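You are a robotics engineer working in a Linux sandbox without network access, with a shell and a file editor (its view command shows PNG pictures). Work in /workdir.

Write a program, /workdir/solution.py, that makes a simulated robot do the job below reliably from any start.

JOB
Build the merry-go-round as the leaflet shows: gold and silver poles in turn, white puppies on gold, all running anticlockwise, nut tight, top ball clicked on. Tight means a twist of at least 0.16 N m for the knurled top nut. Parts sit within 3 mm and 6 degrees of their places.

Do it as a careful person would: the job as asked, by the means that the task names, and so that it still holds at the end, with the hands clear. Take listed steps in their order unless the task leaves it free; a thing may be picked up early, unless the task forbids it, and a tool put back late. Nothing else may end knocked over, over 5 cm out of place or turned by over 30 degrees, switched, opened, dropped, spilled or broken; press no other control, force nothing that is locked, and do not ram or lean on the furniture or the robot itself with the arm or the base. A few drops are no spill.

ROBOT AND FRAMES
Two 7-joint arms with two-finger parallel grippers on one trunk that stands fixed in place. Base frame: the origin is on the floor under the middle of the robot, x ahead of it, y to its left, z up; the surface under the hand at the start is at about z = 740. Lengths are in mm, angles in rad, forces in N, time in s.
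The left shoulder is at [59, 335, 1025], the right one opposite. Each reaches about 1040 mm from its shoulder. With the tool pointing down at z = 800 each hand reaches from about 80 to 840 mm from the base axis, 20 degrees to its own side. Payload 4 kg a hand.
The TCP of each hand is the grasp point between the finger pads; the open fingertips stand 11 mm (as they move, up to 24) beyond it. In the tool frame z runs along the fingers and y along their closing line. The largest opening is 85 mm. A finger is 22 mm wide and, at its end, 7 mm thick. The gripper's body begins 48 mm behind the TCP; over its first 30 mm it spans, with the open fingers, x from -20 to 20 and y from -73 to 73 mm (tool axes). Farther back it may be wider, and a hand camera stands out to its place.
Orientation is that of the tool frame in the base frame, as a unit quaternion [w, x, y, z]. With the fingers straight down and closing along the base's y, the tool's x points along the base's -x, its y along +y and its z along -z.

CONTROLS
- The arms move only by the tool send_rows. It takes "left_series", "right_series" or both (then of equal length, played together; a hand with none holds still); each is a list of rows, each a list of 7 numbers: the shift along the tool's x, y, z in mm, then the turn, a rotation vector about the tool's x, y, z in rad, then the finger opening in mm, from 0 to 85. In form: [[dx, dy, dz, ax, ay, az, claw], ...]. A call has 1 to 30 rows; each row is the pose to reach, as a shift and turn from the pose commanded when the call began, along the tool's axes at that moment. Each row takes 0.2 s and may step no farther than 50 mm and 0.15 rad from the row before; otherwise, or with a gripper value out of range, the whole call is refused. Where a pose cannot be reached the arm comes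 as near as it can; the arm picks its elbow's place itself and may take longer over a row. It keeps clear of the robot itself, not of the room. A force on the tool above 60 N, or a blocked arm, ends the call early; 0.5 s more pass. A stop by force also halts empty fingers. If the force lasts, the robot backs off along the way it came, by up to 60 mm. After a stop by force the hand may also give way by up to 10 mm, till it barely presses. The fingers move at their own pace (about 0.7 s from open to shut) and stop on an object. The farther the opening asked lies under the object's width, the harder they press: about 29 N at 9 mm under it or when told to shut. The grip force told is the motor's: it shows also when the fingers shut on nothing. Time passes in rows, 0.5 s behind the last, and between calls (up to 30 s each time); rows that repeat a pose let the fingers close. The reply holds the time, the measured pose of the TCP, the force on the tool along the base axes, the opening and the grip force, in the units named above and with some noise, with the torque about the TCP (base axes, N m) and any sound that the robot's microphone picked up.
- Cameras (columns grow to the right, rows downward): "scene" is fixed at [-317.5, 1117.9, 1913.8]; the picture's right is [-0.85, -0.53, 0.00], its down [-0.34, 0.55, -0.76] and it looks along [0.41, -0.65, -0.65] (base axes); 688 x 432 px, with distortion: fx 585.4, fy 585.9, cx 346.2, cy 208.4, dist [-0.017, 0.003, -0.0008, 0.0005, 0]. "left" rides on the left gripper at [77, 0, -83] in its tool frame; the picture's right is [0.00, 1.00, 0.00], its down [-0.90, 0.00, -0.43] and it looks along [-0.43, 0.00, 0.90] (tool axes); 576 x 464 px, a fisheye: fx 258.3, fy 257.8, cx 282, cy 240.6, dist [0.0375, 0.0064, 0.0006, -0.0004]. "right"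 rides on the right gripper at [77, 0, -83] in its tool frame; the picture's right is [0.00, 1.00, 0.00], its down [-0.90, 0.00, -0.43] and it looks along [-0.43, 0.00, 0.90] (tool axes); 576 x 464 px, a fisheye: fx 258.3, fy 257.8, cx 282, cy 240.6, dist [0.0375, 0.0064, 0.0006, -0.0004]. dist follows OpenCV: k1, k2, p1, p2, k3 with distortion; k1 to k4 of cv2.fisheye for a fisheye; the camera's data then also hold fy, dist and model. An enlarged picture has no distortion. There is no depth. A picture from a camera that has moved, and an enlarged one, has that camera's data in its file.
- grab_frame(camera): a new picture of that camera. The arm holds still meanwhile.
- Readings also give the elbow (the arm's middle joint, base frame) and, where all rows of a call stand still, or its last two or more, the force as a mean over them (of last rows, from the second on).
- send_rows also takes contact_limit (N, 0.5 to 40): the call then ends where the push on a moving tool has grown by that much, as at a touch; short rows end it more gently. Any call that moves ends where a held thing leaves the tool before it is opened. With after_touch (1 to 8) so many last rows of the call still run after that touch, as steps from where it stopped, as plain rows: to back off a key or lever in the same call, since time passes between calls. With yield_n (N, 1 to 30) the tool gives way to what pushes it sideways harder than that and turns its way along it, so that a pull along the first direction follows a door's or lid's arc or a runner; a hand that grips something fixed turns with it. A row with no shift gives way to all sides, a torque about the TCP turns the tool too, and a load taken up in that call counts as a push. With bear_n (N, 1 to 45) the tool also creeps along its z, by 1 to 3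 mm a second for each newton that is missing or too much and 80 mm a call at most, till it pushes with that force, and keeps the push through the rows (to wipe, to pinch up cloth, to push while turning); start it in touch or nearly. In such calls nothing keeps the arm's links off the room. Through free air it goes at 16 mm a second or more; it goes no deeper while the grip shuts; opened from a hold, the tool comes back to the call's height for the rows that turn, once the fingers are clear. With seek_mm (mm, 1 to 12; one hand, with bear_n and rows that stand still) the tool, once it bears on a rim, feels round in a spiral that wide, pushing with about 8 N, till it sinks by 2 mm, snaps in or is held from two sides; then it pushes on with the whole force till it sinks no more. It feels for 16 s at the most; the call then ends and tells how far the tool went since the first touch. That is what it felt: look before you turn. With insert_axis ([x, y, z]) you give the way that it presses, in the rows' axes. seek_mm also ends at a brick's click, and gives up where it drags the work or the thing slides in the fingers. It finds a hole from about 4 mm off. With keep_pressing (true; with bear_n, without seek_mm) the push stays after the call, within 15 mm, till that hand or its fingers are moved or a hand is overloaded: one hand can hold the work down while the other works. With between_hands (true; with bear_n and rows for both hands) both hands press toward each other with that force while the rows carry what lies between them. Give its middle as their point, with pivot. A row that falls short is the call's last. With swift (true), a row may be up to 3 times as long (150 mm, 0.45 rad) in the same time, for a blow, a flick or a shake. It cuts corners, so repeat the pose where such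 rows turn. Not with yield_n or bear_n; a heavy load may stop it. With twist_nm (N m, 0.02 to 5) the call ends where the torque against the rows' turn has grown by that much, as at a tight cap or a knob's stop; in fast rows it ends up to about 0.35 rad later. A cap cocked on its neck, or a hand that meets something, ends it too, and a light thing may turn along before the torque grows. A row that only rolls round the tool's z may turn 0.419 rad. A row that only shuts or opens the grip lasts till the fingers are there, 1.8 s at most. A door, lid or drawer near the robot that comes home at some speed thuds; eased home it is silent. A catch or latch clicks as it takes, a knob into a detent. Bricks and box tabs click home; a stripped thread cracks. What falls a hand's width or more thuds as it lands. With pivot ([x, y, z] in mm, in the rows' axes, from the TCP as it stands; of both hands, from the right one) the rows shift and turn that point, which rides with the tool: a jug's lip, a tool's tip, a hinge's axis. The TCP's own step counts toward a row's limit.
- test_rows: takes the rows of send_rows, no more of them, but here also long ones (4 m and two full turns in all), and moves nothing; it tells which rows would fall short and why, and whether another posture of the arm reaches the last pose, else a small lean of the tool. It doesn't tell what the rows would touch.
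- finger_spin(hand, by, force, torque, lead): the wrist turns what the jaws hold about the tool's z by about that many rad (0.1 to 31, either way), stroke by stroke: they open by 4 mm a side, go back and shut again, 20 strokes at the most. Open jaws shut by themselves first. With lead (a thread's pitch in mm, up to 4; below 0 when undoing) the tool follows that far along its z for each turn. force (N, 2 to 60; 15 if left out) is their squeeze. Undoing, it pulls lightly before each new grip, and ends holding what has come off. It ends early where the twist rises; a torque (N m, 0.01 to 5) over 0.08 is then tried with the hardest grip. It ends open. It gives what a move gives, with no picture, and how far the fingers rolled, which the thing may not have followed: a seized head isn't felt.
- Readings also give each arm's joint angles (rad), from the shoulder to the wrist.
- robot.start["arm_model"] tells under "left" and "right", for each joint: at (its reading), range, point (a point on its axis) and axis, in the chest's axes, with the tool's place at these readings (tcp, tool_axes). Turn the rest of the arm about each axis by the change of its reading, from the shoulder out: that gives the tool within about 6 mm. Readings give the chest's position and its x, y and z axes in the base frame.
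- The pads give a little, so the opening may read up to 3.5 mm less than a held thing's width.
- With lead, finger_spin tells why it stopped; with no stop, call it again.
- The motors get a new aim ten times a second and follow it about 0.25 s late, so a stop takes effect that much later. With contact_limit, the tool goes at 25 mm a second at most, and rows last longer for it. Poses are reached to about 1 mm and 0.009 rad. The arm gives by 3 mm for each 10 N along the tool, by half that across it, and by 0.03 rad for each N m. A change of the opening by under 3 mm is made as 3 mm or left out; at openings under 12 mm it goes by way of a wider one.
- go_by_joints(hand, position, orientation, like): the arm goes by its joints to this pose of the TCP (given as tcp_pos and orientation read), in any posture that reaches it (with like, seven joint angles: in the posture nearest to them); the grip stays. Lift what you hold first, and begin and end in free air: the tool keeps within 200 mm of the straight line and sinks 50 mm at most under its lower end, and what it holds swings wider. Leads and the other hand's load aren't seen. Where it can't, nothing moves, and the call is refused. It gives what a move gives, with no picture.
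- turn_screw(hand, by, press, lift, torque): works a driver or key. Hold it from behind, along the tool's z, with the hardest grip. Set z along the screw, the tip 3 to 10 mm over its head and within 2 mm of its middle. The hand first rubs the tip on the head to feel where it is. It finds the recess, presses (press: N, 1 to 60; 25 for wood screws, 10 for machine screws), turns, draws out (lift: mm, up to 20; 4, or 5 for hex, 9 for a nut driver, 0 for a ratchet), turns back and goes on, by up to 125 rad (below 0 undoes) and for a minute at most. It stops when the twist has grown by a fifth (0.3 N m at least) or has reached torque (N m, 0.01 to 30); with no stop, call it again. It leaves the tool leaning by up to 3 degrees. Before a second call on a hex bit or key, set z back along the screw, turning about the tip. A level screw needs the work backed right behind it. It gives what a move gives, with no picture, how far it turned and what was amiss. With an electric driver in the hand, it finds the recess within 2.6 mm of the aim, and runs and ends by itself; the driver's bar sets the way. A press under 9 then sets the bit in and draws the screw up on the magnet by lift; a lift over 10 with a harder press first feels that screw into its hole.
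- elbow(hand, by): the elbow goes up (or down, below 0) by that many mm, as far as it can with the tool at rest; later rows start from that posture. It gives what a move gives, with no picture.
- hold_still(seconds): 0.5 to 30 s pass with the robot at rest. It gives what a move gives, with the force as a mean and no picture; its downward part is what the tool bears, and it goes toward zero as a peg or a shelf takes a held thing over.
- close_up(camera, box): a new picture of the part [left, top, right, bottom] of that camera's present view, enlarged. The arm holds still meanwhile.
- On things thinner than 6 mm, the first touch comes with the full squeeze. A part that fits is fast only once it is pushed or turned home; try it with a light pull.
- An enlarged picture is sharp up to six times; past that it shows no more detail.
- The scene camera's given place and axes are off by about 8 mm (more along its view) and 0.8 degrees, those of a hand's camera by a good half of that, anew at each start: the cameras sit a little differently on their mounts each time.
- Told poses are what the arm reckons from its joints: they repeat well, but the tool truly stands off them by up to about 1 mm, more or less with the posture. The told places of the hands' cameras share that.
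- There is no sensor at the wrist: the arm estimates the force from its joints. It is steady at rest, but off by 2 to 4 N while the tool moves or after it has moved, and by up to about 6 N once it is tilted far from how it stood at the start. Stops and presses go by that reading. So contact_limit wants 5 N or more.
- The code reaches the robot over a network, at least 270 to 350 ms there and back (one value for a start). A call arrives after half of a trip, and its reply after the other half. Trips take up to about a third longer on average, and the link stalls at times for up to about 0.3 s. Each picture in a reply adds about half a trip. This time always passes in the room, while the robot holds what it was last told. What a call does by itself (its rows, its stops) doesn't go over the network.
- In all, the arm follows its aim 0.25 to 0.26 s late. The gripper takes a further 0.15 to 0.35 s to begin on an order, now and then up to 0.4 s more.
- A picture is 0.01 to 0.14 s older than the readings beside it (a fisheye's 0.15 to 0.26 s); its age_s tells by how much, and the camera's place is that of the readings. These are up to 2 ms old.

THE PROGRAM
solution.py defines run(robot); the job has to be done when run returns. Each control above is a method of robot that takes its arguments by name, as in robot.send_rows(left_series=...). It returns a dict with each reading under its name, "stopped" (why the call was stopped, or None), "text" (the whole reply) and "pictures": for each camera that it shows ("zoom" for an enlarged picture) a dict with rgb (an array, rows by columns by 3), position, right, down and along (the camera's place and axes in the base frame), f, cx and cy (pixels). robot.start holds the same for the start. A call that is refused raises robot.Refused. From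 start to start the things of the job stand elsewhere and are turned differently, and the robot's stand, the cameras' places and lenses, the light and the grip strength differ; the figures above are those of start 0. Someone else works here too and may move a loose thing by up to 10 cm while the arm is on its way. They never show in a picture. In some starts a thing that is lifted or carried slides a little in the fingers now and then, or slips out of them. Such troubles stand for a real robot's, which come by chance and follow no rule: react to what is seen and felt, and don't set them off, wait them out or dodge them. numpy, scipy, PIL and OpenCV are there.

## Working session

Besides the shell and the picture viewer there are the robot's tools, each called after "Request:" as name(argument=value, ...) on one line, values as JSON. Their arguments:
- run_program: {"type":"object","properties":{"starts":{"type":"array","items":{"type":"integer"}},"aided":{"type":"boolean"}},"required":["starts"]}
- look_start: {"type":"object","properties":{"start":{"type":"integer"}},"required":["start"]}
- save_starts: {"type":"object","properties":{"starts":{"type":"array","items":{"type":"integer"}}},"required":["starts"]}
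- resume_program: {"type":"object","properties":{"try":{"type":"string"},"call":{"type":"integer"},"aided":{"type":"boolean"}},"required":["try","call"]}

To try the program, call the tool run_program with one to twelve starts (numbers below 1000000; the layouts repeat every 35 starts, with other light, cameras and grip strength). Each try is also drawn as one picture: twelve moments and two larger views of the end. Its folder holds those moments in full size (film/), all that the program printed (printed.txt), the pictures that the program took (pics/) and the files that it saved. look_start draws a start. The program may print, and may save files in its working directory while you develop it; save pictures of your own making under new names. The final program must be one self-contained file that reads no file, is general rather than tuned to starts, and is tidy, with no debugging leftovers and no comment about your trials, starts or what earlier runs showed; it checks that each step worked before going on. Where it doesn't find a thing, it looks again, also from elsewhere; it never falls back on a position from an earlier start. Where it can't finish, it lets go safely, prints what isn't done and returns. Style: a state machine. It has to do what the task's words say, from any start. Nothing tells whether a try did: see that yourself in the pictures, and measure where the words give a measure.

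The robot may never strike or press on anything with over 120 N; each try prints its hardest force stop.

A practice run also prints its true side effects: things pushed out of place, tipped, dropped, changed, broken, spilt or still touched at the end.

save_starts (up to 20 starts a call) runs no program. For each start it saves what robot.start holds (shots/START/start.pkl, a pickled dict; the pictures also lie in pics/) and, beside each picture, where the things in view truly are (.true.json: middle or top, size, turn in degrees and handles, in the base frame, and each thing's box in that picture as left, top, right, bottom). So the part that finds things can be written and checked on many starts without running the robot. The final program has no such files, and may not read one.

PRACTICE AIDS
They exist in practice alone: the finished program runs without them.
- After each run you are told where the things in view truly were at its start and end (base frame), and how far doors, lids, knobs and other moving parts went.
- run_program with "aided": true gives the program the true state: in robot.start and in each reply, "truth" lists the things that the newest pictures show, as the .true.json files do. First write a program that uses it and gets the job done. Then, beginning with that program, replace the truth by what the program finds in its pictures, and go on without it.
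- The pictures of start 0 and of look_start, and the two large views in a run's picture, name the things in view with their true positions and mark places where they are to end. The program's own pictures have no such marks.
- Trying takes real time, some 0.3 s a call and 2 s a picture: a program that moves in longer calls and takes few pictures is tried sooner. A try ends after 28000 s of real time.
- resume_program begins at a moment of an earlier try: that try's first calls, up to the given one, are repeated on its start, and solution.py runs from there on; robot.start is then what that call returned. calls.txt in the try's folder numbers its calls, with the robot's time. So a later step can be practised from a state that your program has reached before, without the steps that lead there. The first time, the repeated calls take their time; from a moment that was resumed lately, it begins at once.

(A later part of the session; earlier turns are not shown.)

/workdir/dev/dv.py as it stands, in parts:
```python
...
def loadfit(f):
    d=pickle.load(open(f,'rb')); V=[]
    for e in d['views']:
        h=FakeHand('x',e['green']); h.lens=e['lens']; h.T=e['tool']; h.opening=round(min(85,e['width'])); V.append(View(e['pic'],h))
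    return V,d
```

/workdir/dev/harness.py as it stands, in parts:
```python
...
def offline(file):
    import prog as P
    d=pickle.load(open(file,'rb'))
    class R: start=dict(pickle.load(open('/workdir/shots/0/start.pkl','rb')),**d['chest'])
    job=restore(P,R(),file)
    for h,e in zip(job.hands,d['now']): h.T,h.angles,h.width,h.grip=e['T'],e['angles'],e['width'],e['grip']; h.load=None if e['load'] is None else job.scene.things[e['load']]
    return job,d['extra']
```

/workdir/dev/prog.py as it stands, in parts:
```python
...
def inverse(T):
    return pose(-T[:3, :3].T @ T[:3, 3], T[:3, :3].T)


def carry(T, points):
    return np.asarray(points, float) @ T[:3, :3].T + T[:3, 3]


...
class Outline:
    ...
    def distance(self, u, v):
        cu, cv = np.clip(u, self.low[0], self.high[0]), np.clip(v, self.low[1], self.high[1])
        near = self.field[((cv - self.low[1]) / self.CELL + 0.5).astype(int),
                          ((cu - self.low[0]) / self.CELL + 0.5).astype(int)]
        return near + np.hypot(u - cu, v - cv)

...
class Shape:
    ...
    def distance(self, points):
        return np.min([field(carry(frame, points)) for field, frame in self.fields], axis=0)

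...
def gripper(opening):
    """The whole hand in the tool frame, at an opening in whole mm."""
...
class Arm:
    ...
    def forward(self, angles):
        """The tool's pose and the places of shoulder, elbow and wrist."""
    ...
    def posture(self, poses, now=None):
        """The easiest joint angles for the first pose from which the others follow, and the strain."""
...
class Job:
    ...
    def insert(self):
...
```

View /workdir/runs/026_start8/film.png

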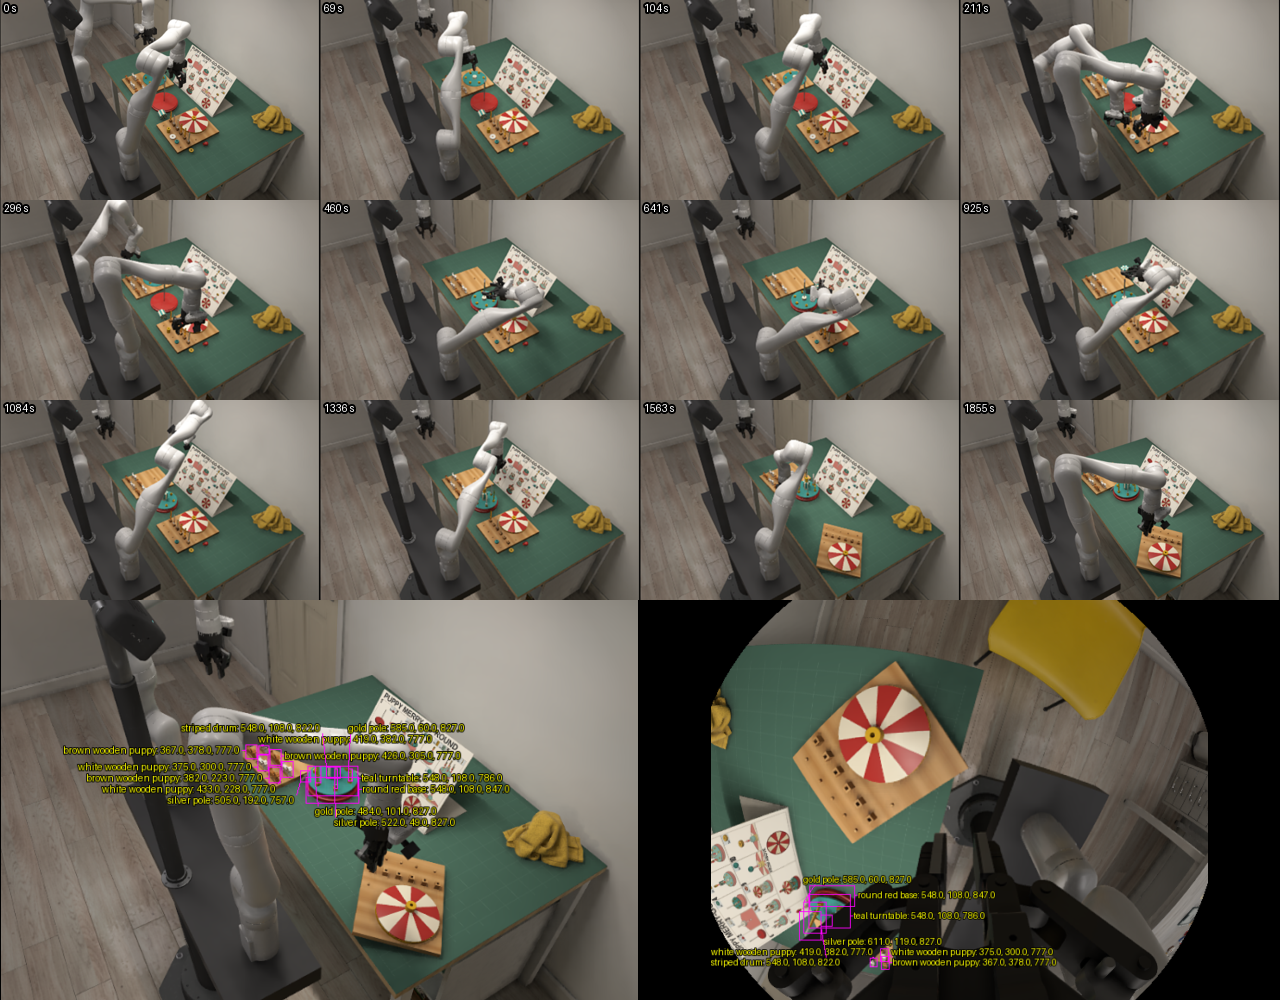

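```bash
cd /workdir; grep -E "call (225|226|242|374|419|436) " runs/026_start8/log.txt | cut -c1-330; grep -E "held#(20|23|32|35|38)" runs/026_start8/log.txt; cat > /tmp/t.py <<'EOF'
import sys; sys.path.insert(0,'/workdir/dev')
from t22 import *
job,e=harness.offline('/workdir/runs/026_start8/pre_244.pkl'); h=job.hands[1]; sc=job.scene
for n,z in((20,953.9),(23,953.9),(35,960.4),(38,950)):
    V,d=loadfit(f'/workdir/runs/026_start8/fits/{n:03d}.pkl'); T=V[0].tool.copy(); T[2,3]=z
    a,s=h.arm.posture([T],h.angles); J=h.arm.forward(a)[1]
    pts=carry(T,gripper(46).skin[:,0]); L=job.leaflet
    print(T[:3,2].round(2).tolist(),T[:3,0].round(2).tolist(),J.round(),'gripper-leaflet',L.shape.distance(carry(inverse(L.T),pts)).min(),'forearm',L.shape.distance(carry(inverse(L.T),np.linspace(J[1],J[2],12))).min())
print(job.leaflet.T)
EOF
python3 /tmp/t.py; ls runs/026_start8/film
```

```text
   call 225 send_rows stopped=stopped in row 5 (right hand): the force on the tool changed by as much as was asked; the commanded pose now lies on the row's line, as far along as the tool got {}  right: F=[2.3, 0.9, -1.0] w=45.5 p=[487.5, 13.8, 953.9]
   call 226 send_rows stopped=stopped in row 2 (right hand): the force on the tool changed by as much as was asked; the commanded pose now lies on the row's line, as far along as the tool got {}  right: F=[1.3, -0.2, -0.4] w=45.5 p=[487.5, 13.6, 953.8]
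   call 242 send_rows stopped=stopped in row 5 (right hand): the force on the tool changed by as much as was asked; the commanded pose now lies on the row's line, as far along as the tool got {}  right: F=[2.1, 0.7, -1.6] w=45.5 p=[487.9, 14.5, 953.9]
   call 374 send_rows stopped=stopped in row 5 (right hand): the force on the tool changed by as much as was asked; the commanded pose now lies on the row's line, as far along as the tool got {}  right: F=[2.3, 1.0, -1.6] w=45.2 p=[488.1, 14.3, 979.5]
   call 419 send_rows stopped=stopped in row 5 (right hand): the force on the tool changed by as much as was asked; the commanded pose now lies on the row's line, as far along as the tool got {}  right: F=[0.6, 0.2, -1.3] w=44.9 p=[485.6, 17.4, 955.2]
   call 436 send_rows stopped=stopped in row 5 (right hand): the force on the tool changed by as much as was asked; the commanded pose now lies on the row's line, as far along as the tool got {}  right: F=[2.1, -0.8, -1.6] w=44.9 p=[484.7, 18.2, 960.4]
   held#20 q=0.99 at [482.6  25.  986.6] d=[ 0.4  0.4 -0.1] rot=[ 0.4 -0.   0. ] lean=0.5 true-[-1.6 -0.   0.4]
   held#23 q=0.99 at [481.7  25.1 985.4] d=[-0.   0.1 -0.1] rot=[0. 0. 0.] lean=0.3 true-[-1.7 -0.1  0.6]
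   held#32 q=0.77 at [482.3  24.9 983.4] d=[-0.3 -0.1 -2.9] rot=[2.2 1.1 0. ] lean=2.2 true-[-0.3 -3.   2.6]
   held#35 q=0.97 at [482.6  25.6 981.9] d=[ 0.1 -0.2 -3.7] rot=[-1.1 -0.4 -0. ] lean=1.0 true-[-1.6 -0.6  1.1]
   held#38 q=0.90 at [483.3  24.8 978.6] d=[ 0.1 -0.4 -7.6] rot=[ 2.3  1.4 -0. ] lean=2.8 true-[-0.3 -1.8  2.4]
[-0.43, 0.86, -0.26] [-0.12, 0.23, 0.97] [[  60. -335. 1025.]
 [ 415. -367. 1247.]
 [ 620. -248. 1040.]] gripper-leaflet 140.66630942933395 forearm 193.1712854456
[-0.43, 0.86, -0.27] [-0.11, 0.24, 0.96] [[  60. -335. 1025.]
 [ 414. -367. 1249.]
 [ 618. -248. 1041.]] gripper-leaflet 142.6259702435679 forearm 194.9651810436488
[-0.42, 0.86, -0.3] [-0.14, 0.27, 0.95] [[  60. -335. 1025.]
 [ 406. -365. 1262.]
 [ 613. -241. 1059.]] gripper-leaflet 155.95488662542675 forearm 206.92840607113013
[-0.43, 0.86, -0.28] [-0.12, 0.26, 0.96] [[  60. -335. 1025.]
 [ 414. -364. 1250.]
 [ 617. -242. 1043.]] gripper-leaflet 143.58083437786163 forearm 196.52948701069994
[[  1.   -0.1   0.  664.9]
 [  0.1   1.    0.  -25.2]
 [ -0.   -0.    1.  740.1]
 [  0.    0.    0.    1. ]]
00_0s.png
01_69s.png
02_104s.png
03_211s.png
04_296s.png
05_460s.png
06_641s.png
07_925s.png
08_1084s.png
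09_1336s.png
10_1563s.png
11_1855s.png
```

```bash
cd /workdir; for s in 2 3 4 6 9 10 11 12 13 15 16; do python3 dev/sl.py runs/026_start$s | grep -E "touch|LOST|heard" | sed -E 's/ [lmfh][0-9]+:[.0-9\/]+//g; s/REF //g' | cut -c1-330 | sed "s/^/$s /"; done
```

```text
2     (R t0 y-119) {806 touch z956.1}
4     (R t4 y152) {942 touch z978.4} {943 touch z978.4} {946 touch z978.4} {949 touch z978.6} {952 touch z978.6} {953 touch z978.5} {956 touch z978.6} {957 touch z978.5} {960 touch z973.8} {964 None {'heard': 'thud'}  right: F=[-1.5, -3.1, -1.3] w=35.6 p=[562.6, -6.8, 1003.6] z1003.6}
6     (R t28 y179) {429 LOST z895.0}
6     <click@1070> {1094 None {'heard': 'snap'}  left: F=[-4.0, 1.0, 20.2] w=0.0 p=[453.5, 71.1, 1000.5] z1000.5}
9 [160 357s] drum: (R t15 y-86) {184 LOST z814.3}
9     <click@879> {899 None {'heard': 'thud'}  right: F=[-0.5, -0.3, 1.2] w=0.0 p=[425.5, -62.8, 993.0] z993.0}
10     (R t0 y75) {795 LOST z807.5}
10     (L t39 y177) {1009 touch z989.2} {1010 touch z989.2} {1013 touch z989.5} {1014 touch z989.5} {1020 touch z989.3} {1021 touch z989.2} {1024 touch z989.4} {1025 touch z989.4} {1028 touch z989.4} {1029 touch z989.1} {1032 touch z989.3} {1033 touch z989.3} {1036 touch z989.2} {1037 touch z989.1} {1040 touch z989.4} {1041 touch z
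10     <click@1096> {1120 None {'heard': 'snap'}  right: F=[-0.6, -1.0, 10.1] w=0.0 p=[581.0, -22.2, 1000.4] z1000.4}
11     <click@875> {895 None {'heard': 'snap'}  right: F=[-3.3, -0.4, 8.7] w=0.0 p=[496.5, -43.0, 1000.3] z1000.3}
13     <click@885> {909 None {'heard': 'snap'}  left: F=[-0.5, -0.1, 18.6] w=0.0 p=[335.3, 63.8, 1000.6] z1000.6}
15 [178 388s] spacer: (R t42 y-61) {199 LOST z988.8}
15     <recover@199> {200 None {'heard': 'thud, thud, thud'}  right: F=[-0.7, 0.4, 0.6] w=14.0 p=[389.3, -181.4, 989.2] z989.2} <search@201>
16     <click@1016> {1037 None {'heard': 'snap'}  left: F=[-0.6, 1.5, 9.4] w=0.0 p=[396.4, 9.3, 1001.3] z1001.3}
```

```bash
cd /workdir; for s in 2 4 9 10 12 16; do echo == $s; sed -n '/choose top ball/,$p' runs/026_start$s/log.txt | grep -E "#|pick|!!|moved" | cut -c1-175 | head -14; done
```

```text
== 2
   loc#155 q=0.90 at [544.6 -33.3 939.6] d=[ 0.   0.3 -0.7] rot=[-0. -0. -0.] lean=0.0
   meas#156 q=0.81 at [ 566.  -400.7  766.8] d=[-1.5  3.5 -3.2] rot=[ 77.1 -67.2 -75.5] lean=15.7
   pick right tilt 16 yaw 179 open 39 cost -0.46
   fit#157 q=0.77 at [ 565.9 -401.3  766.7] d=[-0.1 -0.6 -0. ] rot=[ 0. -0.  0.] lean=15.7
  !! grasp: the fingers closed to 32.0 mm on the top ball
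   loc#158 q=0.82 at [544.6 -33.6 940.4] d=[-0.  -0.3  0.8] rot=[ 0. -0. -0.] lean=0.0
   meas#159 q=0.83 at [ 566.9 -396.6  766.2] d=[ 1.   4.1 -0.5] rot=[-1.1 -3.3  7.1] lean=19.0
   pick right tilt 19 yaw -174 open 39 cost -0.39
   fit#160 q=0.79 at [ 567.1 -396.8  766.2] d=[ 0.2 -0.2 -0.1] rot=[0. 0. 0.] lean=19.0
  !! grasp: the fingers closed to 32.3 mm on the top ball
    moved: []
   loc#161 q=0.82 at [544.1 -33.1 940.9] d=[-0.5  0.5  0.6] rot=[-0.  0.  0.] lean=0.0
   meas#162 q=0.79 at [ 566.2 -392.9  766.9] d=[-0.8  3.7  0.6] rot=[ 2.6 -2.5  0.8] lean=21.7
   pick right tilt 22 yaw -173 open 39 cost -0.38
== 4
   loc#148 q=0.87 at [562.   10.1 938.7] d=[-0.8  0.3 -0.9] rot=[-0. -0. -0.] lean=0.0
   meas#149 q=0.74 at [ 542.1 -416.7  751.3] d=[-0.4 -0.1 -0.7] rot=[ 0.6 -0.3 27.1] lean=76.5
  !! inspect: the top ball is not where it was
    moved: []
   loc#150 q=0.82 at [562.3   9.8 938.1] d=[ 0.2 -0.3 -0.5] rot=[0. 0. 0.] lean=0.0
   meas#151 q=0.76 at [ 541.8 -416.7  751.2] d=[-0.6 -0.  -0.7] rot=[-1.9 -3.5 25.9] lean=80.5
   pick right tilt 5 yaw 166 open 39 cost -0.58
   fit#152 q=0.63 at [ 542.1 -416.8  751.1] d=[ 0.3 -0.1 -0.1] rot=[ 0. -0.  0.] lean=80.5
  !! grasp: the top ball does not lie as it was measured
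    moved: []
   loc#153 q=0.92 at [562.1  10.  939.7] d=[-0.2  0.2  1.6] rot=[-0.  0. -0.] lean=0.0
   meas#154 q=0.75 at [ 542.9 -417.6  752.3] d=[ 1.1 -0.9  1.1] rot=[ -1.5  -1.  -11.9] lean=81.9
   pick right tilt 6 yaw 154 open 39 cost -0.26
   fit#155 q=0.61 at [ 542.5 -417.6  752.5] d=[-0.4 -0.1  0.2] rot=[0. 0. 0.] lean=81.9
== 9
   loc#165 q=0.87 at [425.9 -62.  938.4] d=[-0.6  0.3 -0.8] rot=[-0.  0.  0.] lean=0.0
   meas#166 q=0.81 at [ 282.4 -394.8  766.5] d=[-1.4  3.  -3.4] rot=[ 86.7 -40.  -97.5] lean=26.2
   pick right tilt 26 yaw 88 open 39 cost 1.07
   fit#167 q=0.86 at [ 282.1 -394.6  766.7] d=[-0.3  0.2  0.2] rot=[-0. -0. -0.] lean=26.2
   held#168 q=0.70 at [426.1 -62.7 984.8] d=[ 0.2 -0.4  1.4] rot=[-9.9  4.4  0. ] lean=10.7
   fit#169 q=0.87 at [426.7 -62.9 938.7] d=[ 0.8 -0.9  0.2] rot=[ 0.  0. -0.] lean=0.0
   loc#170 q=0.81 at [425.4 -62.  963.9] d=[-0.5  0.1  2.8] rot=[ 0.2 -0.2 -0.1] lean=0.3
   loc#171 q=0.77 at [425.3 -63.  962.6] d=[-0.6 -1.   1.5] rot=[ 0.1 -0.   0. ] lean=0.1
   loc#172 q=0.77 at [425.3 -63.1 962.5] d=[-0.6 -1.   5.5] rot=[ 0.1 -0.   0. ] lean=0.1
   loc#173 q=0.43 at [424.8 -62.3 960.2] d=[-1.1 -0.2  7.2] rot=[ 0.  0. -0.] lean=0.0
  !! click: the fingers missed the ball
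   loc#174 q=0.24 at [423.3 -64.3 962.3] d=[-2.  -1.3 -0.2] rot=[-0.   0.1  0. ] lean=0.1
   loc#175 q=0.29 at [422.2 -62.7 957.3] d=[-3.1  0.3 -1.3] rot=[-0.  0.  0.] lean=0.0
   loc#176 q=0.20 at [425.9 -56.8 951.3] d=[ 0.6  6.2 -3.2] rot=[-0.1 -0.   0. ] lean=0.1
== 10
   meas#176 q=0.76 at [ 560.  -434.   751.9] d=[-1.1  0.7 -0.2] rot=[ -1.7 -14.1  23. ] lean=90.6
   pick right tilt 14 yaw 93 open 47.2 cost 9.53
   fit#177 q=0.60 at [ 560.  -434.1  751.8] d=[-0.1 -0.1 -0.1] rot=[ 0. -0.  0.] lean=90.6
  !! grasp: the top ball does not lie as it was measured
   meas#178 q=0.96 at [ 559.7 -434.9  752.4] d=[-0.3 -0.8  0.6] rot=[  2.7 -11.1 -12.4] lean=101.5
   meas#179 q=0.95 at [ 559.8 -435.1  752.4] d=[ 0.  -0.2 -0.1] rot=[ 0.3 -0.5 -0.3] lean=101.9
   pick right tilt 22 yaw 80 open 46.1 cost 4.24
   fit#180 q=0.92 at [ 559.8 -434.9  752.6] d=[0.  0.2 0.2] rot=[-0. -0. -0.] lean=101.9
   held#181 q=1.00 at [399.1 -80.6 762.7] d=[ 0.5 -0.2  0.3] rot=[ 0.  -0.  -0.1] lean=76.6
   loc#182 q=0.85 at [580.  -23.  938.7] d=[ 0.1  0.1 -0.7] rot=[-0.  0.  0.] lean=0.0
   meas#183 q=1.00 at [399.7 -79.1 751.7] d=[-0.3  0.9 -0.2] rot=[ 0.8 -0.   0.3] lean=76.5
   pick right tilt 1 yaw 0 open 39 cost 1.39
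   fit#184 q=0.99 at [399.9 -79.3 751.8] d=[ 0.2 -0.3  0.1] rot=[-0. -0.  0.] lean=76.5
   REFUSED go_by_joints it found no way there; nothing moved {'hand': 'right', 'position': [578.978, -39.352, 1020.0], 'orientation': [0.448, -0.54, 0.575, 0.421], 'like': [-0
== 12
   loc#160 q=0.86 at [457.7  54.8 938.5] d=[ 0.1  0.3 -1.1] rot=[ 0. -0.  0.] lean=0.0
   meas#161 q=0.86 at [ 384.3 -366.   750.8] d=[ 0.1  0.3 -1.2] rot=[-2.4  8.9 33.1] lean=67.9
   pick right tilt 9 yaw -167 open 39 cost 0.14
   fit#162 q=0.59 at [ 384.2 -365.6  750.8] d=[-0.1  0.4 -0. ] rot=[-0.  0. -0.] lean=67.9
  !! grasp: the top ball does not lie as it was measured
   loc#163 q=0.86 at [457.5  54.9 937.2] d=[-0.2  0.1 -1.3] rot=[-0. -0.  0.] lean=0.0
   meas#164 q=0.73 at [ 377.8 -366.6  751.4] d=[-6.6 -0.6  0.6] rot=[ 12.1   6.2 171.4] lean=76.5
   pick right tilt 39 yaw -175 open 39 cost -0.43
   fit#165 q=0.91 at [ 378.  -366.6  751.1] d=[ 0.2 -0.  -0.3] rot=[-0.  0.  0.] lean=76.5
   held#166 q=0.83 at [457.5  54.5 982.1] d=[-0.1  0.6  0. ] rot=[ 0. -0. -0.] lean=0.5
   fit#167 q=0.00 at [457.5  54.9 937.2] d=[0. 0. 0.] rot=[0. 0. 0.] lean=0.0
   loc#168 q=0.84 at [457.7  55.1 962.9] d=[0.1 0.2 3.1] rot=[-0.  0.  0.] lean=0.0
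   loc#169 q=0.77 at [456.8  55.2 962.5] d=[-0.8  0.3  2.8] rot=[ 0.  -0.1  0. ] lean=0.1
   loc#170 q=0.52 at [459.8  54.6 955.4] d=[ 2.2 -0.2 -0.4] rot=[-0.  0. -0.] lean=0.0
== 16
   meas#149 q=0.80 at [ 268.5 -375.9  751.6] d=[ 4.2  3.9 -0.3] rot=[  -2.2   -1.4 -118.6] lean=74.5
   loc#150 q=0.92 at [395.2   8.3 939.3] d=[ 0.1 -0.8 -0.8] rot=[ 0.  0. -0.] lean=0.0
   meas#151 q=0.78 at [ 267.7 -375.8  751.8] d=[-0.9  0.1  0.2] rot=[ 2.1 -0.2 -5.5] lean=76.5
   pick right tilt 39 yaw 76 open 39 cost 0.84
   fit#152 q=0.73 at [ 267.7 -375.9  751.7] d=[ 0.  -0.1 -0.1] rot=[ 0. -0.  0.] lean=76.5
  !! grasp: the fingers closed to 33.2 mm on the top ball
   loc#153 q=0.72 at [395.    9.3 939.3] d=[-0.2  1.   0. ] rot=[-0.  0.  0.] lean=0.0
   meas#154 q=0.76 at [ 267.8 -384.7  751.5] d=[ 0.1 -8.9 -0.3] rot=[  1.6  -1.8 112.7] lean=76.5
   meas#155 q=0.82 at [ 271.3 -380.9  751.4] d=[ 3.5  3.8 -0.1] rot=[  -0.9    0.9 -105.8] lean=76.5
   pick right tilt 15 yaw 79 open 39 cost 1.66
   fit#156 q=0.66 at [ 271.6 -380.7  751.5] d=[0.3 0.2 0.1] rot=[-0.  0.  0.] lean=76.5
  !! grasp: the top ball does not lie as it was measured
    moved: []
   loc#157 q=0.82 at [395.9   8.5 940. ] d=[ 0.8 -0.8  0.8] rot=[-0. -0.  0.] lean=0.0
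```

```bash
cd /workdir; cat dev/mont.py; R=runs/026_start; python3 dev/mont.py dev/m1.png 2 0.62 ${R}2/fits/156_*.jpg ${R}4/fits/149_*.jpg ${R}9/fits/166_*.jpg ${R}10/fits/176_*.jpg ${R}12/fits/161_*.jpg ${R}16/fits/151_*.jpg
```

```text
import cv2,sys,numpy as np
def mont(files,cols,out,scale=1,crop=None):
    ims=[]
    for f in files:
        im=cv2.imread(f)
        if crop: im=im[crop[1]:crop[3],crop[0]:crop[2]]
        im=cv2.resize(im,None,fx=scale,fy=scale,interpolation=cv2.INTER_CUBIC if scale>1 else cv2.INTER_AREA)
        cv2.putText(im,f.split('/')[1] if 'shots' in f else f.split('/')[-1],(5,18),0,0.6,(0,255,255),2)
        ims.append(im)
    h=max(i.shape[0] for i in ims); w=max(i.shape[1] for i in ims)
    rows=(len(ims)+cols-1)//cols
    M=np.zeros((rows*h,cols*w,3),np.uint8)
    for k,i in enumerate(ims):
        M[k//cols*h:k//cols*h+i.shape[0],k%cols*w:k%cols*w+i.shape[1]]=i
    cv2.imwrite(out,M)
if __name__=='__main__':
    mont(sys.argv[4:],int(sys.argv[2]),sys.argv[1],float(sys.argv[3]))
```

View /workdir/dev/m1.png

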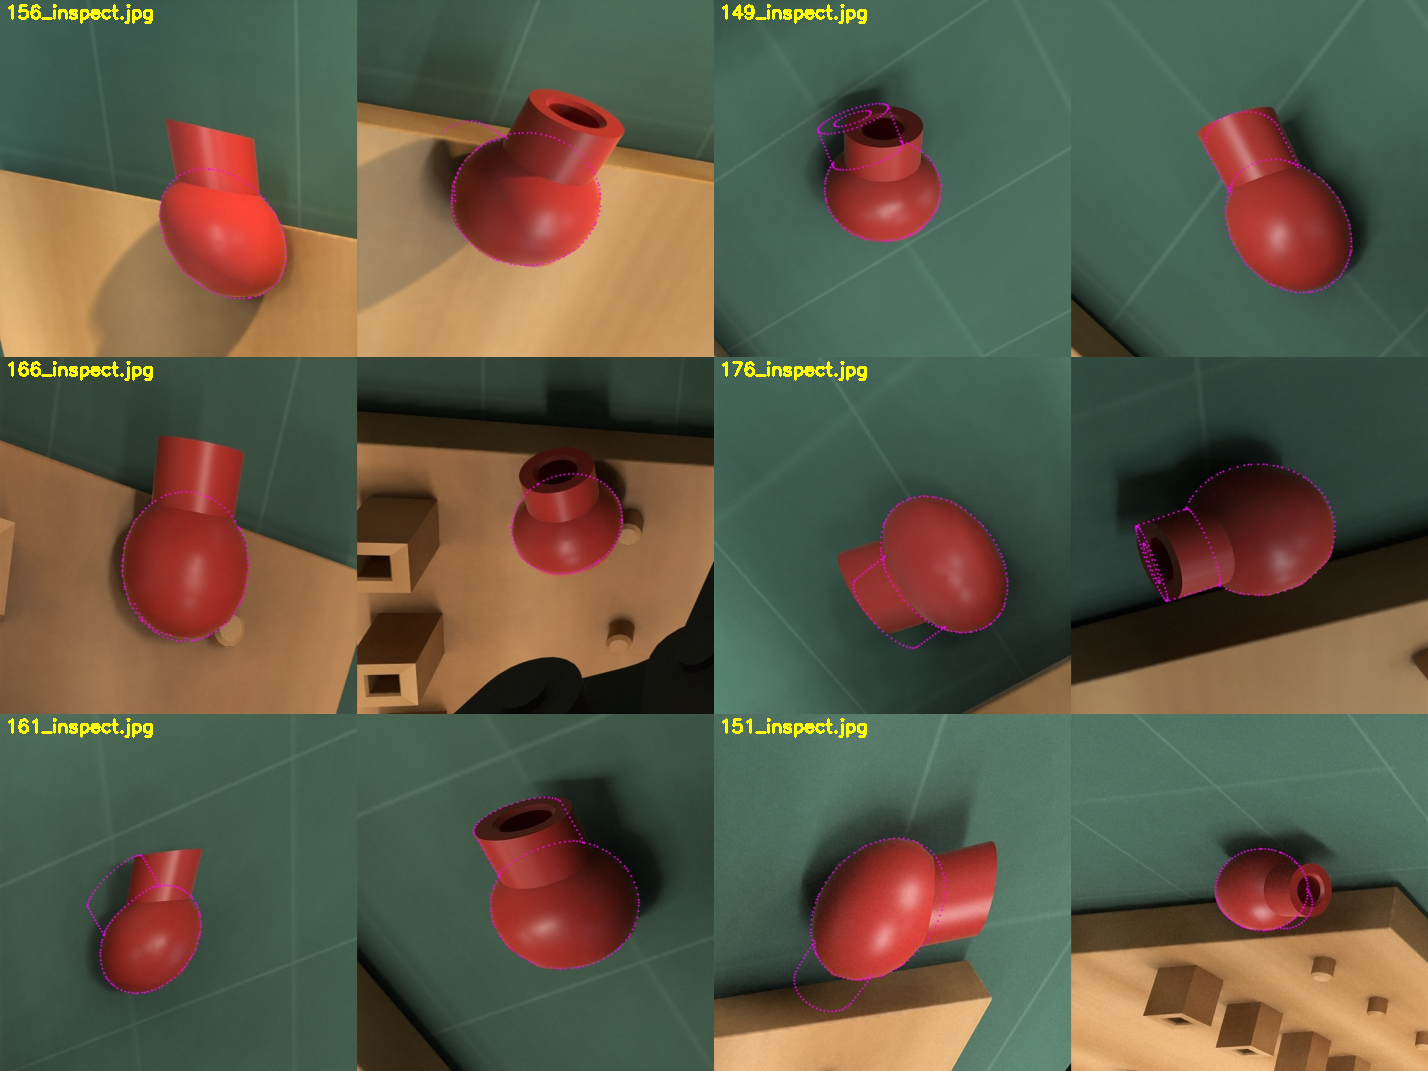

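```bash
cd /workdir; for s in 12 11 13 6; do echo == $s; sed -n '/grasp top ball/,$p' runs/026_start$s/log.txt | grep -vE "truth|next_step|choose|aim|inspect" | cut -c1-165 | tail -13; done; grep -h finger_spin runs/026_start*/log.txt | cut -c1-200 | awk '{$1="";$2="";print}' | cut -c1-190 | head -40; sed -n '/grasp top ball/,$p' runs/026_start4/log.txt | grep -E "held|loc" | head; sed -n '/grasp top ball/,$p' runs/026_start10/log.txt | grep -E "held|loc|!!" | head -20
```

```text
== 12
   fit#167 q=0.00 at [457.5  54.9 937.2] d=[0. 0. 0.] rot=[0. 0. 0.] lean=0.0
[932 t=2020 real=2720] release top ball
[934 t=2024 real=2728] check top ball
   loc#168 q=0.84 at [457.7  55.1 962.9] d=[0.1 0.2 3.1] rot=[-0.  0.  0.] lean=0.0
[935 t=2024 real=2729] done top ball
[935 t=2024 real=2729] click top ball
   loc#169 q=0.77 at [456.8  55.2 962.5] d=[-0.8  0.3  2.8] rot=[ 0.  -0.1  0. ] lean=0.1
   loc#170 q=0.52 at [459.8  54.6 955.4] d=[ 2.2 -0.2 -0.4] rot=[-0.  0. -0.] lean=0.0
   loc#171 q=0.60 at [461.7  53.7 951.2] d=[ 4.1 -1.2 -0.6] rot=[ 0.  0. -0.] lean=0.0
[969 t=2071 real=2834] check top ball
   loc#172 q=0.88 at [457.6  55.3 961.6] d=[0.8 0.1 3.3] rot=[ 0. -0.  0.] lean=0.0
[970 t=2071 real=2836] done top ball
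[970 t=2071 real=2836] finish 
== 11
[872 t=1911 real=2579] release top ball
[874 t=1915 real=2584] check top ball
   loc#165 q=0.99 at [495.8 -43.  963.3] d=[-0.3 -0.2  0.6] rot=[ 0.1  0.1 -0. ] lean=0.1
[875 t=1915 real=2585] done top ball
[875 t=1915 real=2585] click top ball
   loc#166 q=0.92 at [496.3 -43.2 961.5] d=[ 0.2 -0.3 -1.1] rot=[-0.  -0.1  0. ] lean=0.1
   loc#167 q=0.94 at [496.4 -43.2 961.5] d=[ 0.3 -0.3  2.8] rot=[-0.  -0.1  0. ] lean=0.1
   loc#168 q=0.94 at [496.4 -43.2 961.5] d=[ 0.2 -0.3  6.8] rot=[-0.1 -0.1  0. ] lean=0.1
   call 895 send_rows stopped=None {'heard': 'snap'}  right: F=[-3.3, -0.4, 8.7] w=0.0 p=[496.5, -43.0, 1000.3]
[896 t=1946 real=2630] check top ball
   loc#169 q=1.00 at [496.4 -42.9 960.7] d=[ 0.1  0.2 -0.5] rot=[-0. -0.  0.] lean=0.0
[897 t=1946 real=2631] done top ball
[897 t=1946 real=2631] finish 
== 13
[882 t=1870 real=2636] release top ball
[884 t=1874 real=2640] check top ball
   loc#158 q=1.00 at [335.4  65.  963.2] d=[-0.1  0.   0.9] rot=[ 0. -0. -0.] lean=0.0
[885 t=1874 real=2642] done top ball
[885 t=1874 real=2642] click top ball
   loc#159 q=0.96 at [334.7  64.6 962.5] d=[-0.8 -0.4  0.2] rot=[-0.  0.  0.] lean=0.1
   loc#160 q=0.97 at [334.7  64.6 962.5] d=[-0.8 -0.4  4.2] rot=[-0.  0.  0.] lean=0.1
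   loc#161 q=0.57 at [339.8  64.  954.2] d=[ 4.3 -1.  -0.2] rot=[0. 0. 0.] lean=0.0
   call 909 send_rows stopped=None {'heard': 'snap'}  left: F=[-0.5, -0.1, 18.6] w=0.0 p=[335.3, 63.8, 1000.6]
[910 t=1910 real=2700] check top ball
   loc#162 q=1.00 at [334.6  64.6 961.8] d=[-0.1 -0.   0.9] rot=[0.1 0.1 0. ] lean=0.1
[911 t=1910 real=2701] done top ball
[911 t=1910 real=2701] finish 
== 6
[1067 t=2313 real=3076] release top ball
[1069 t=2317 real=3080] check top ball
   loc#240 q=0.97 at [453.9  71.9 963.1] d=[-0.1 -0.   0.9] rot=[-0.1 -0.1 -0. ] lean=0.1
[1070 t=2317 real=3081] done top ball
[1070 t=2317 real=3081] click top ball
   loc#241 q=0.97 at [453.6  72.1 962.6] d=[-0.3  0.2  0.4] rot=[ 0.1 -0.  -0. ] lean=0.1
   loc#242 q=0.95 at [453.6  72.1 962.6] d=[-0.3  0.2  4.4] rot=[ 0.1  0.  -0. ] lean=0.1
   loc#243 q=0.53 at [455.6  70.5 958.5] d=[ 1.7 -1.3  4.3] rot=[ 0. -0. -0.] lean=0.1
   call 1094 send_rows stopped=None {'heard': 'snap'}  left: F=[-4.0, 1.0, 20.2] w=0.0 p=[453.5, 71.1, 1000.5]
[1095 t=2352 real=3139] check top ball
   loc#244 q=1.00 at [453.7  71.9 961.2] d=[ 0.1 -0.2  0.5] rot=[ 0.1 -0.1 -0. ] lean=0.1
[1096 t=2352 real=3141] done top ball
[1096 t=2352 real=3141] finish 
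  finger_spin stopped=None {'fingers rolled': 14.137, 'strokes': 6} right: F=[1.5, 1.1, -1.2] w=41.3 p=[579.9, -23.3, 964.5]
  finger_spin stopped=None {'fingers rolled': 16.005, 'strokes': 6} right: F=[1.6, -1.4, -2.9] w=41.3 p=[580.9, -22.9, 961.6]
  finger_spin stopped=the twist at the wrist rose to the torque asked for {'fingers rolled': 7.4, 'strokes': 5} right: F=[0.5, -0.2, -1.5] w=41.3 p=[580.2, -23.4, 959.9]
  finger_spin stopped=None {'fingers rolled': 16.005, 'strokes': 6} right: F=[-3.0, -0.7, -3.9] w=41.4 p=[495.7, -42.8, 964.4]
  finger_spin stopped=None {'fingers rolled': 12.915, 'strokes': 5} right: F=[-1.2, 2.0, -2.1] w=41.4 p=[495.7, -42.4, 962.1]
  finger_spin stopped=the twist at the wrist rose to the torque asked for {'fingers rolled': 8.308, 'strokes': 5} right: F=[-2.8, 1.0, -2.5] w=42.2 p=[495.8, -42.4, 961.4]
  finger_spin stopped=None {'fingers rolled': 16.005, 'strokes': 6} left: F=[3.1, 1.1, -1.3] w=41.5 p=[457.5, 55.0, 964.5]
  finger_spin stopped=None {'fingers rolled': 12.741, 'strokes': 5} left: F=[2.8, 1.6, 0.1] w=41.5 p=[457.9, 54.6, 962.7]
  finger_spin stopped=the twist at the wrist rose to the torque asked for {'fingers rolled': 8.744, 'strokes': 5} left: F=[1.8, 1.0, 0.4] w=41.5 p=[457.4, 54.8, 960.8]
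  finger_spin stopped=None {'fingers rolled': 16.005, 'strokes': 6} left: F=[2.3, -1.8, 0.8] w=41.6 p=[334.7, 65.4, 964.1]
  finger_spin stopped=None {'fingers rolled': 13.09, 'strokes': 5} left: F=[2.7, -1.7, 0.2] w=41.6 p=[334.8, 64.7, 961.9]
  finger_spin stopped=the twist at the wrist rose to the torque asked for {'fingers rolled': 8.308, 'strokes': 5} left: F=[2.7, -2.1, -0.1] w=41.3 p=[334.4, 64.2, 959.8]
  finger_spin stopped=None {'fingers rolled': 16.005, 'strokes': 6} left: F=[-0.3, 0.5, -0.7] w=41.6 p=[395.6, 9.4, 964.1]
  finger_spin stopped=None {'fingers rolled': 15.882, 'strokes': 6} left: F=[0.4, -0.1, -0.3] w=41.6 p=[395.5, 9.0, 960.4]
  finger_spin stopped=the twist at the wrist rose to the torque asked for {'fingers rolled': 5.62, 'strokes': 4} left: F=[-1.1, 0.0, -0.6] w=41.6 p=[395.1, 9.3, 958.8]
  finger_spin stopped=None {'fingers rolled': 16.005, 'strokes': 6} right: F=[-2.0, -1.6, -1.2] w=41.5 p=[544.5, -33.3, 965.3]
  finger_spin stopped=None {'fingers rolled': 12.915, 'strokes': 5} right: F=[-1.2, -1.8, 0.2] w=41.5 p=[544.9, -32.6, 962.3]
  finger_spin stopped=the twist at the wrist rose to the torque asked for {'fingers rolled': 8.308, 'strokes': 5} right: F=[0.2, -1.0, -0.7] w=41.5 p=[544.3, -32.8, 960.6]
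  finger_spin stopped=None {'fingers rolled': 16.005, 'strokes': 6} right: F=[-0.9, -1.4, 0.1] w=41.6 p=[562.5, 10.2, 964.9]
  finger_spin stopped=None {'fingers rolled': 12.741, 'strokes': 5} right: F=[-0.3, -0.6, 0.1] w=41.6 p=[562.9, 10.2, 963.2]
  finger_spin stopped=the twist at the wrist rose to the torque asked for {'fingers rolled': 8.744, 'strokes': 5} right: F=[0.0, -0.1, -0.6] w=41.6 p=[562.9, 10.1, 962.3]
  finger_spin stopped=None {'fingers rolled': 16.005, 'strokes': 6} left: F=[-0.9, -0.3, 1.3] w=41.6 p=[453.9, 72.2, 965.7]
  finger_spin stopped=None {'fingers rolled': 13.614, 'strokes': 5} left: F=[-1.0, -0.2, 2.2] w=41.6 p=[454.3, 72.0, 964.2]
  finger_spin stopped=the twist at the wrist rose to the torque asked for {'fingers rolled': 7.854, 'strokes': 5} left: F=[-0.2, -0.7, 2.4] w=41.6 p=[454.2, 72.0, 963.3]
  finger_spin stopped=None {'fingers rolled': 14.312, 'strokes': 6} right: F=[-1.0, 1.9, 0.3] w=41.1 p=[426.5, -61.9, 964.4]
  finger_spin stopped=None {'fingers rolled': 13.439, 'strokes': 5} right: F=[-0.9, 0.6, 0.7] w=41.1 p=[426.7, -61.1, 962.1]
  finger_spin stopped=the twist at the wrist rose to the torque asked for {'fingers rolled': 9.652, 'strokes': 6} right: F=[-1.6, 0.4, 0.6] w=41.1 p=[426.8, -61.7, 960.2]
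   loc#153 q=0.92 at [562.1  10.  939.7] d=[-0.2  0.2  1.6] rot=[-0.  0. -0.] lean=0.0
   loc#156 q=0.83 at [561.9   9.9 940. ] d=[-0.1 -0.2  0.2] rot=[-0.  0. -0.] lean=0.0
   held#159 q=0.54 at [560.8   9.4 984.1] d=[-0.8 -0.1  0. ] rot=[ 0. -0. -0.] lean=0.1
   loc#161 q=0.51 at [562.6   9.9 961.3] d=[ 0.6  0.1 -1.2] rot=[-0.   0.1  0. ] lean=0.1
   loc#162 q=0.16 at [561.6   9.8 965.9] d=[-0.3 -0.1  3.3] rot=[ 0.1 -0.  -0. ] lean=0.1
  !! grasp: the top ball does not lie as it was measured
   held#181 q=1.00 at [399.1 -80.6 762.7] d=[ 0.5 -0.2  0.3] rot=[ 0.  -0.  -0.1] lean=76.6
   loc#182 q=0.85 at [580.  -23.  938.7] d=[ 0.1  0.1 -0.7] rot=[-0.  0.  0.] lean=0.0
   held#185 q=0.71 at [580.  -22.6 972.8] d=[  1.1  -0.1 -10.4] rot=[10.3 -0.4 -0. ] lean=10.1
   loc#187 q=0.11 at [580.1 -23.  958.3] d=[ 0.1 -0.  -3. ] rot=[0. 0. 0.] lean=0.0
   loc#188 q=0.40 at [579.5 -23.1 963.5] d=[-0.5 -0.1  2.3] rot=[0.  0.  0.1] lean=0.0
  !! check: the top ball is not in its place
   held#192 q=0.89 at [423.5 438.9 764.5] d=[ 1.  -0.4  1.4] rot=[-0.1  0.5  0.1] lean=76.8
   loc#193 q=0.92 at [579.6 -23.8 939.9] d=[-0.5 -0.8  1.2] rot=[ 0.  0. -0.] lean=0.0
   held#196 q=0.92 at [579.8 -23.9 982.4] d=[-0.7  0.3 -1.5] rot=[0. 0. 0.] lean=0.3
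  !! insert: the top ball does not go on
   loc#198 q=0.88 at [580.  -23.3 939.8] d=[ 0.5  0.5 -0.1] rot=[-0. -0.  0.] lean=0.0
   held#199 q=1.00 at [580.3 -24.4 984.5] d=[ 0.3 -0.4  0.1] rot=[ 0. -0.  0.] lean=0.5
   loc#201 q=1.00 at [580.2 -23.  962.8] d=[0.2 0.3 0.4] rot=[-0.  0. -0.] lean=0.0
   loc#202 q=0.96 at [580.8 -22.7 963. ] d=[0.8 0.5 0.6] rot=[ 0.  0. -0.] lean=0.1
   loc#203 q=0.96 at [580.8 -22.7 962.9] d=[0.8 0.5 4.5] rot=[ 0.  0. -0.] lean=0.1
   loc#204 q=0.61 at [576.8 -18.6 952.9] d=[-3.2  4.7 -1.5] rot=[-0.  -0.1 -0. ] lean=0.1
   loc#205 q=1.00 at [580.7 -22.7 962.4] d=[-0.2  0.   1.4] rot=[-0.1  0.   0. ] lean=0.1
```

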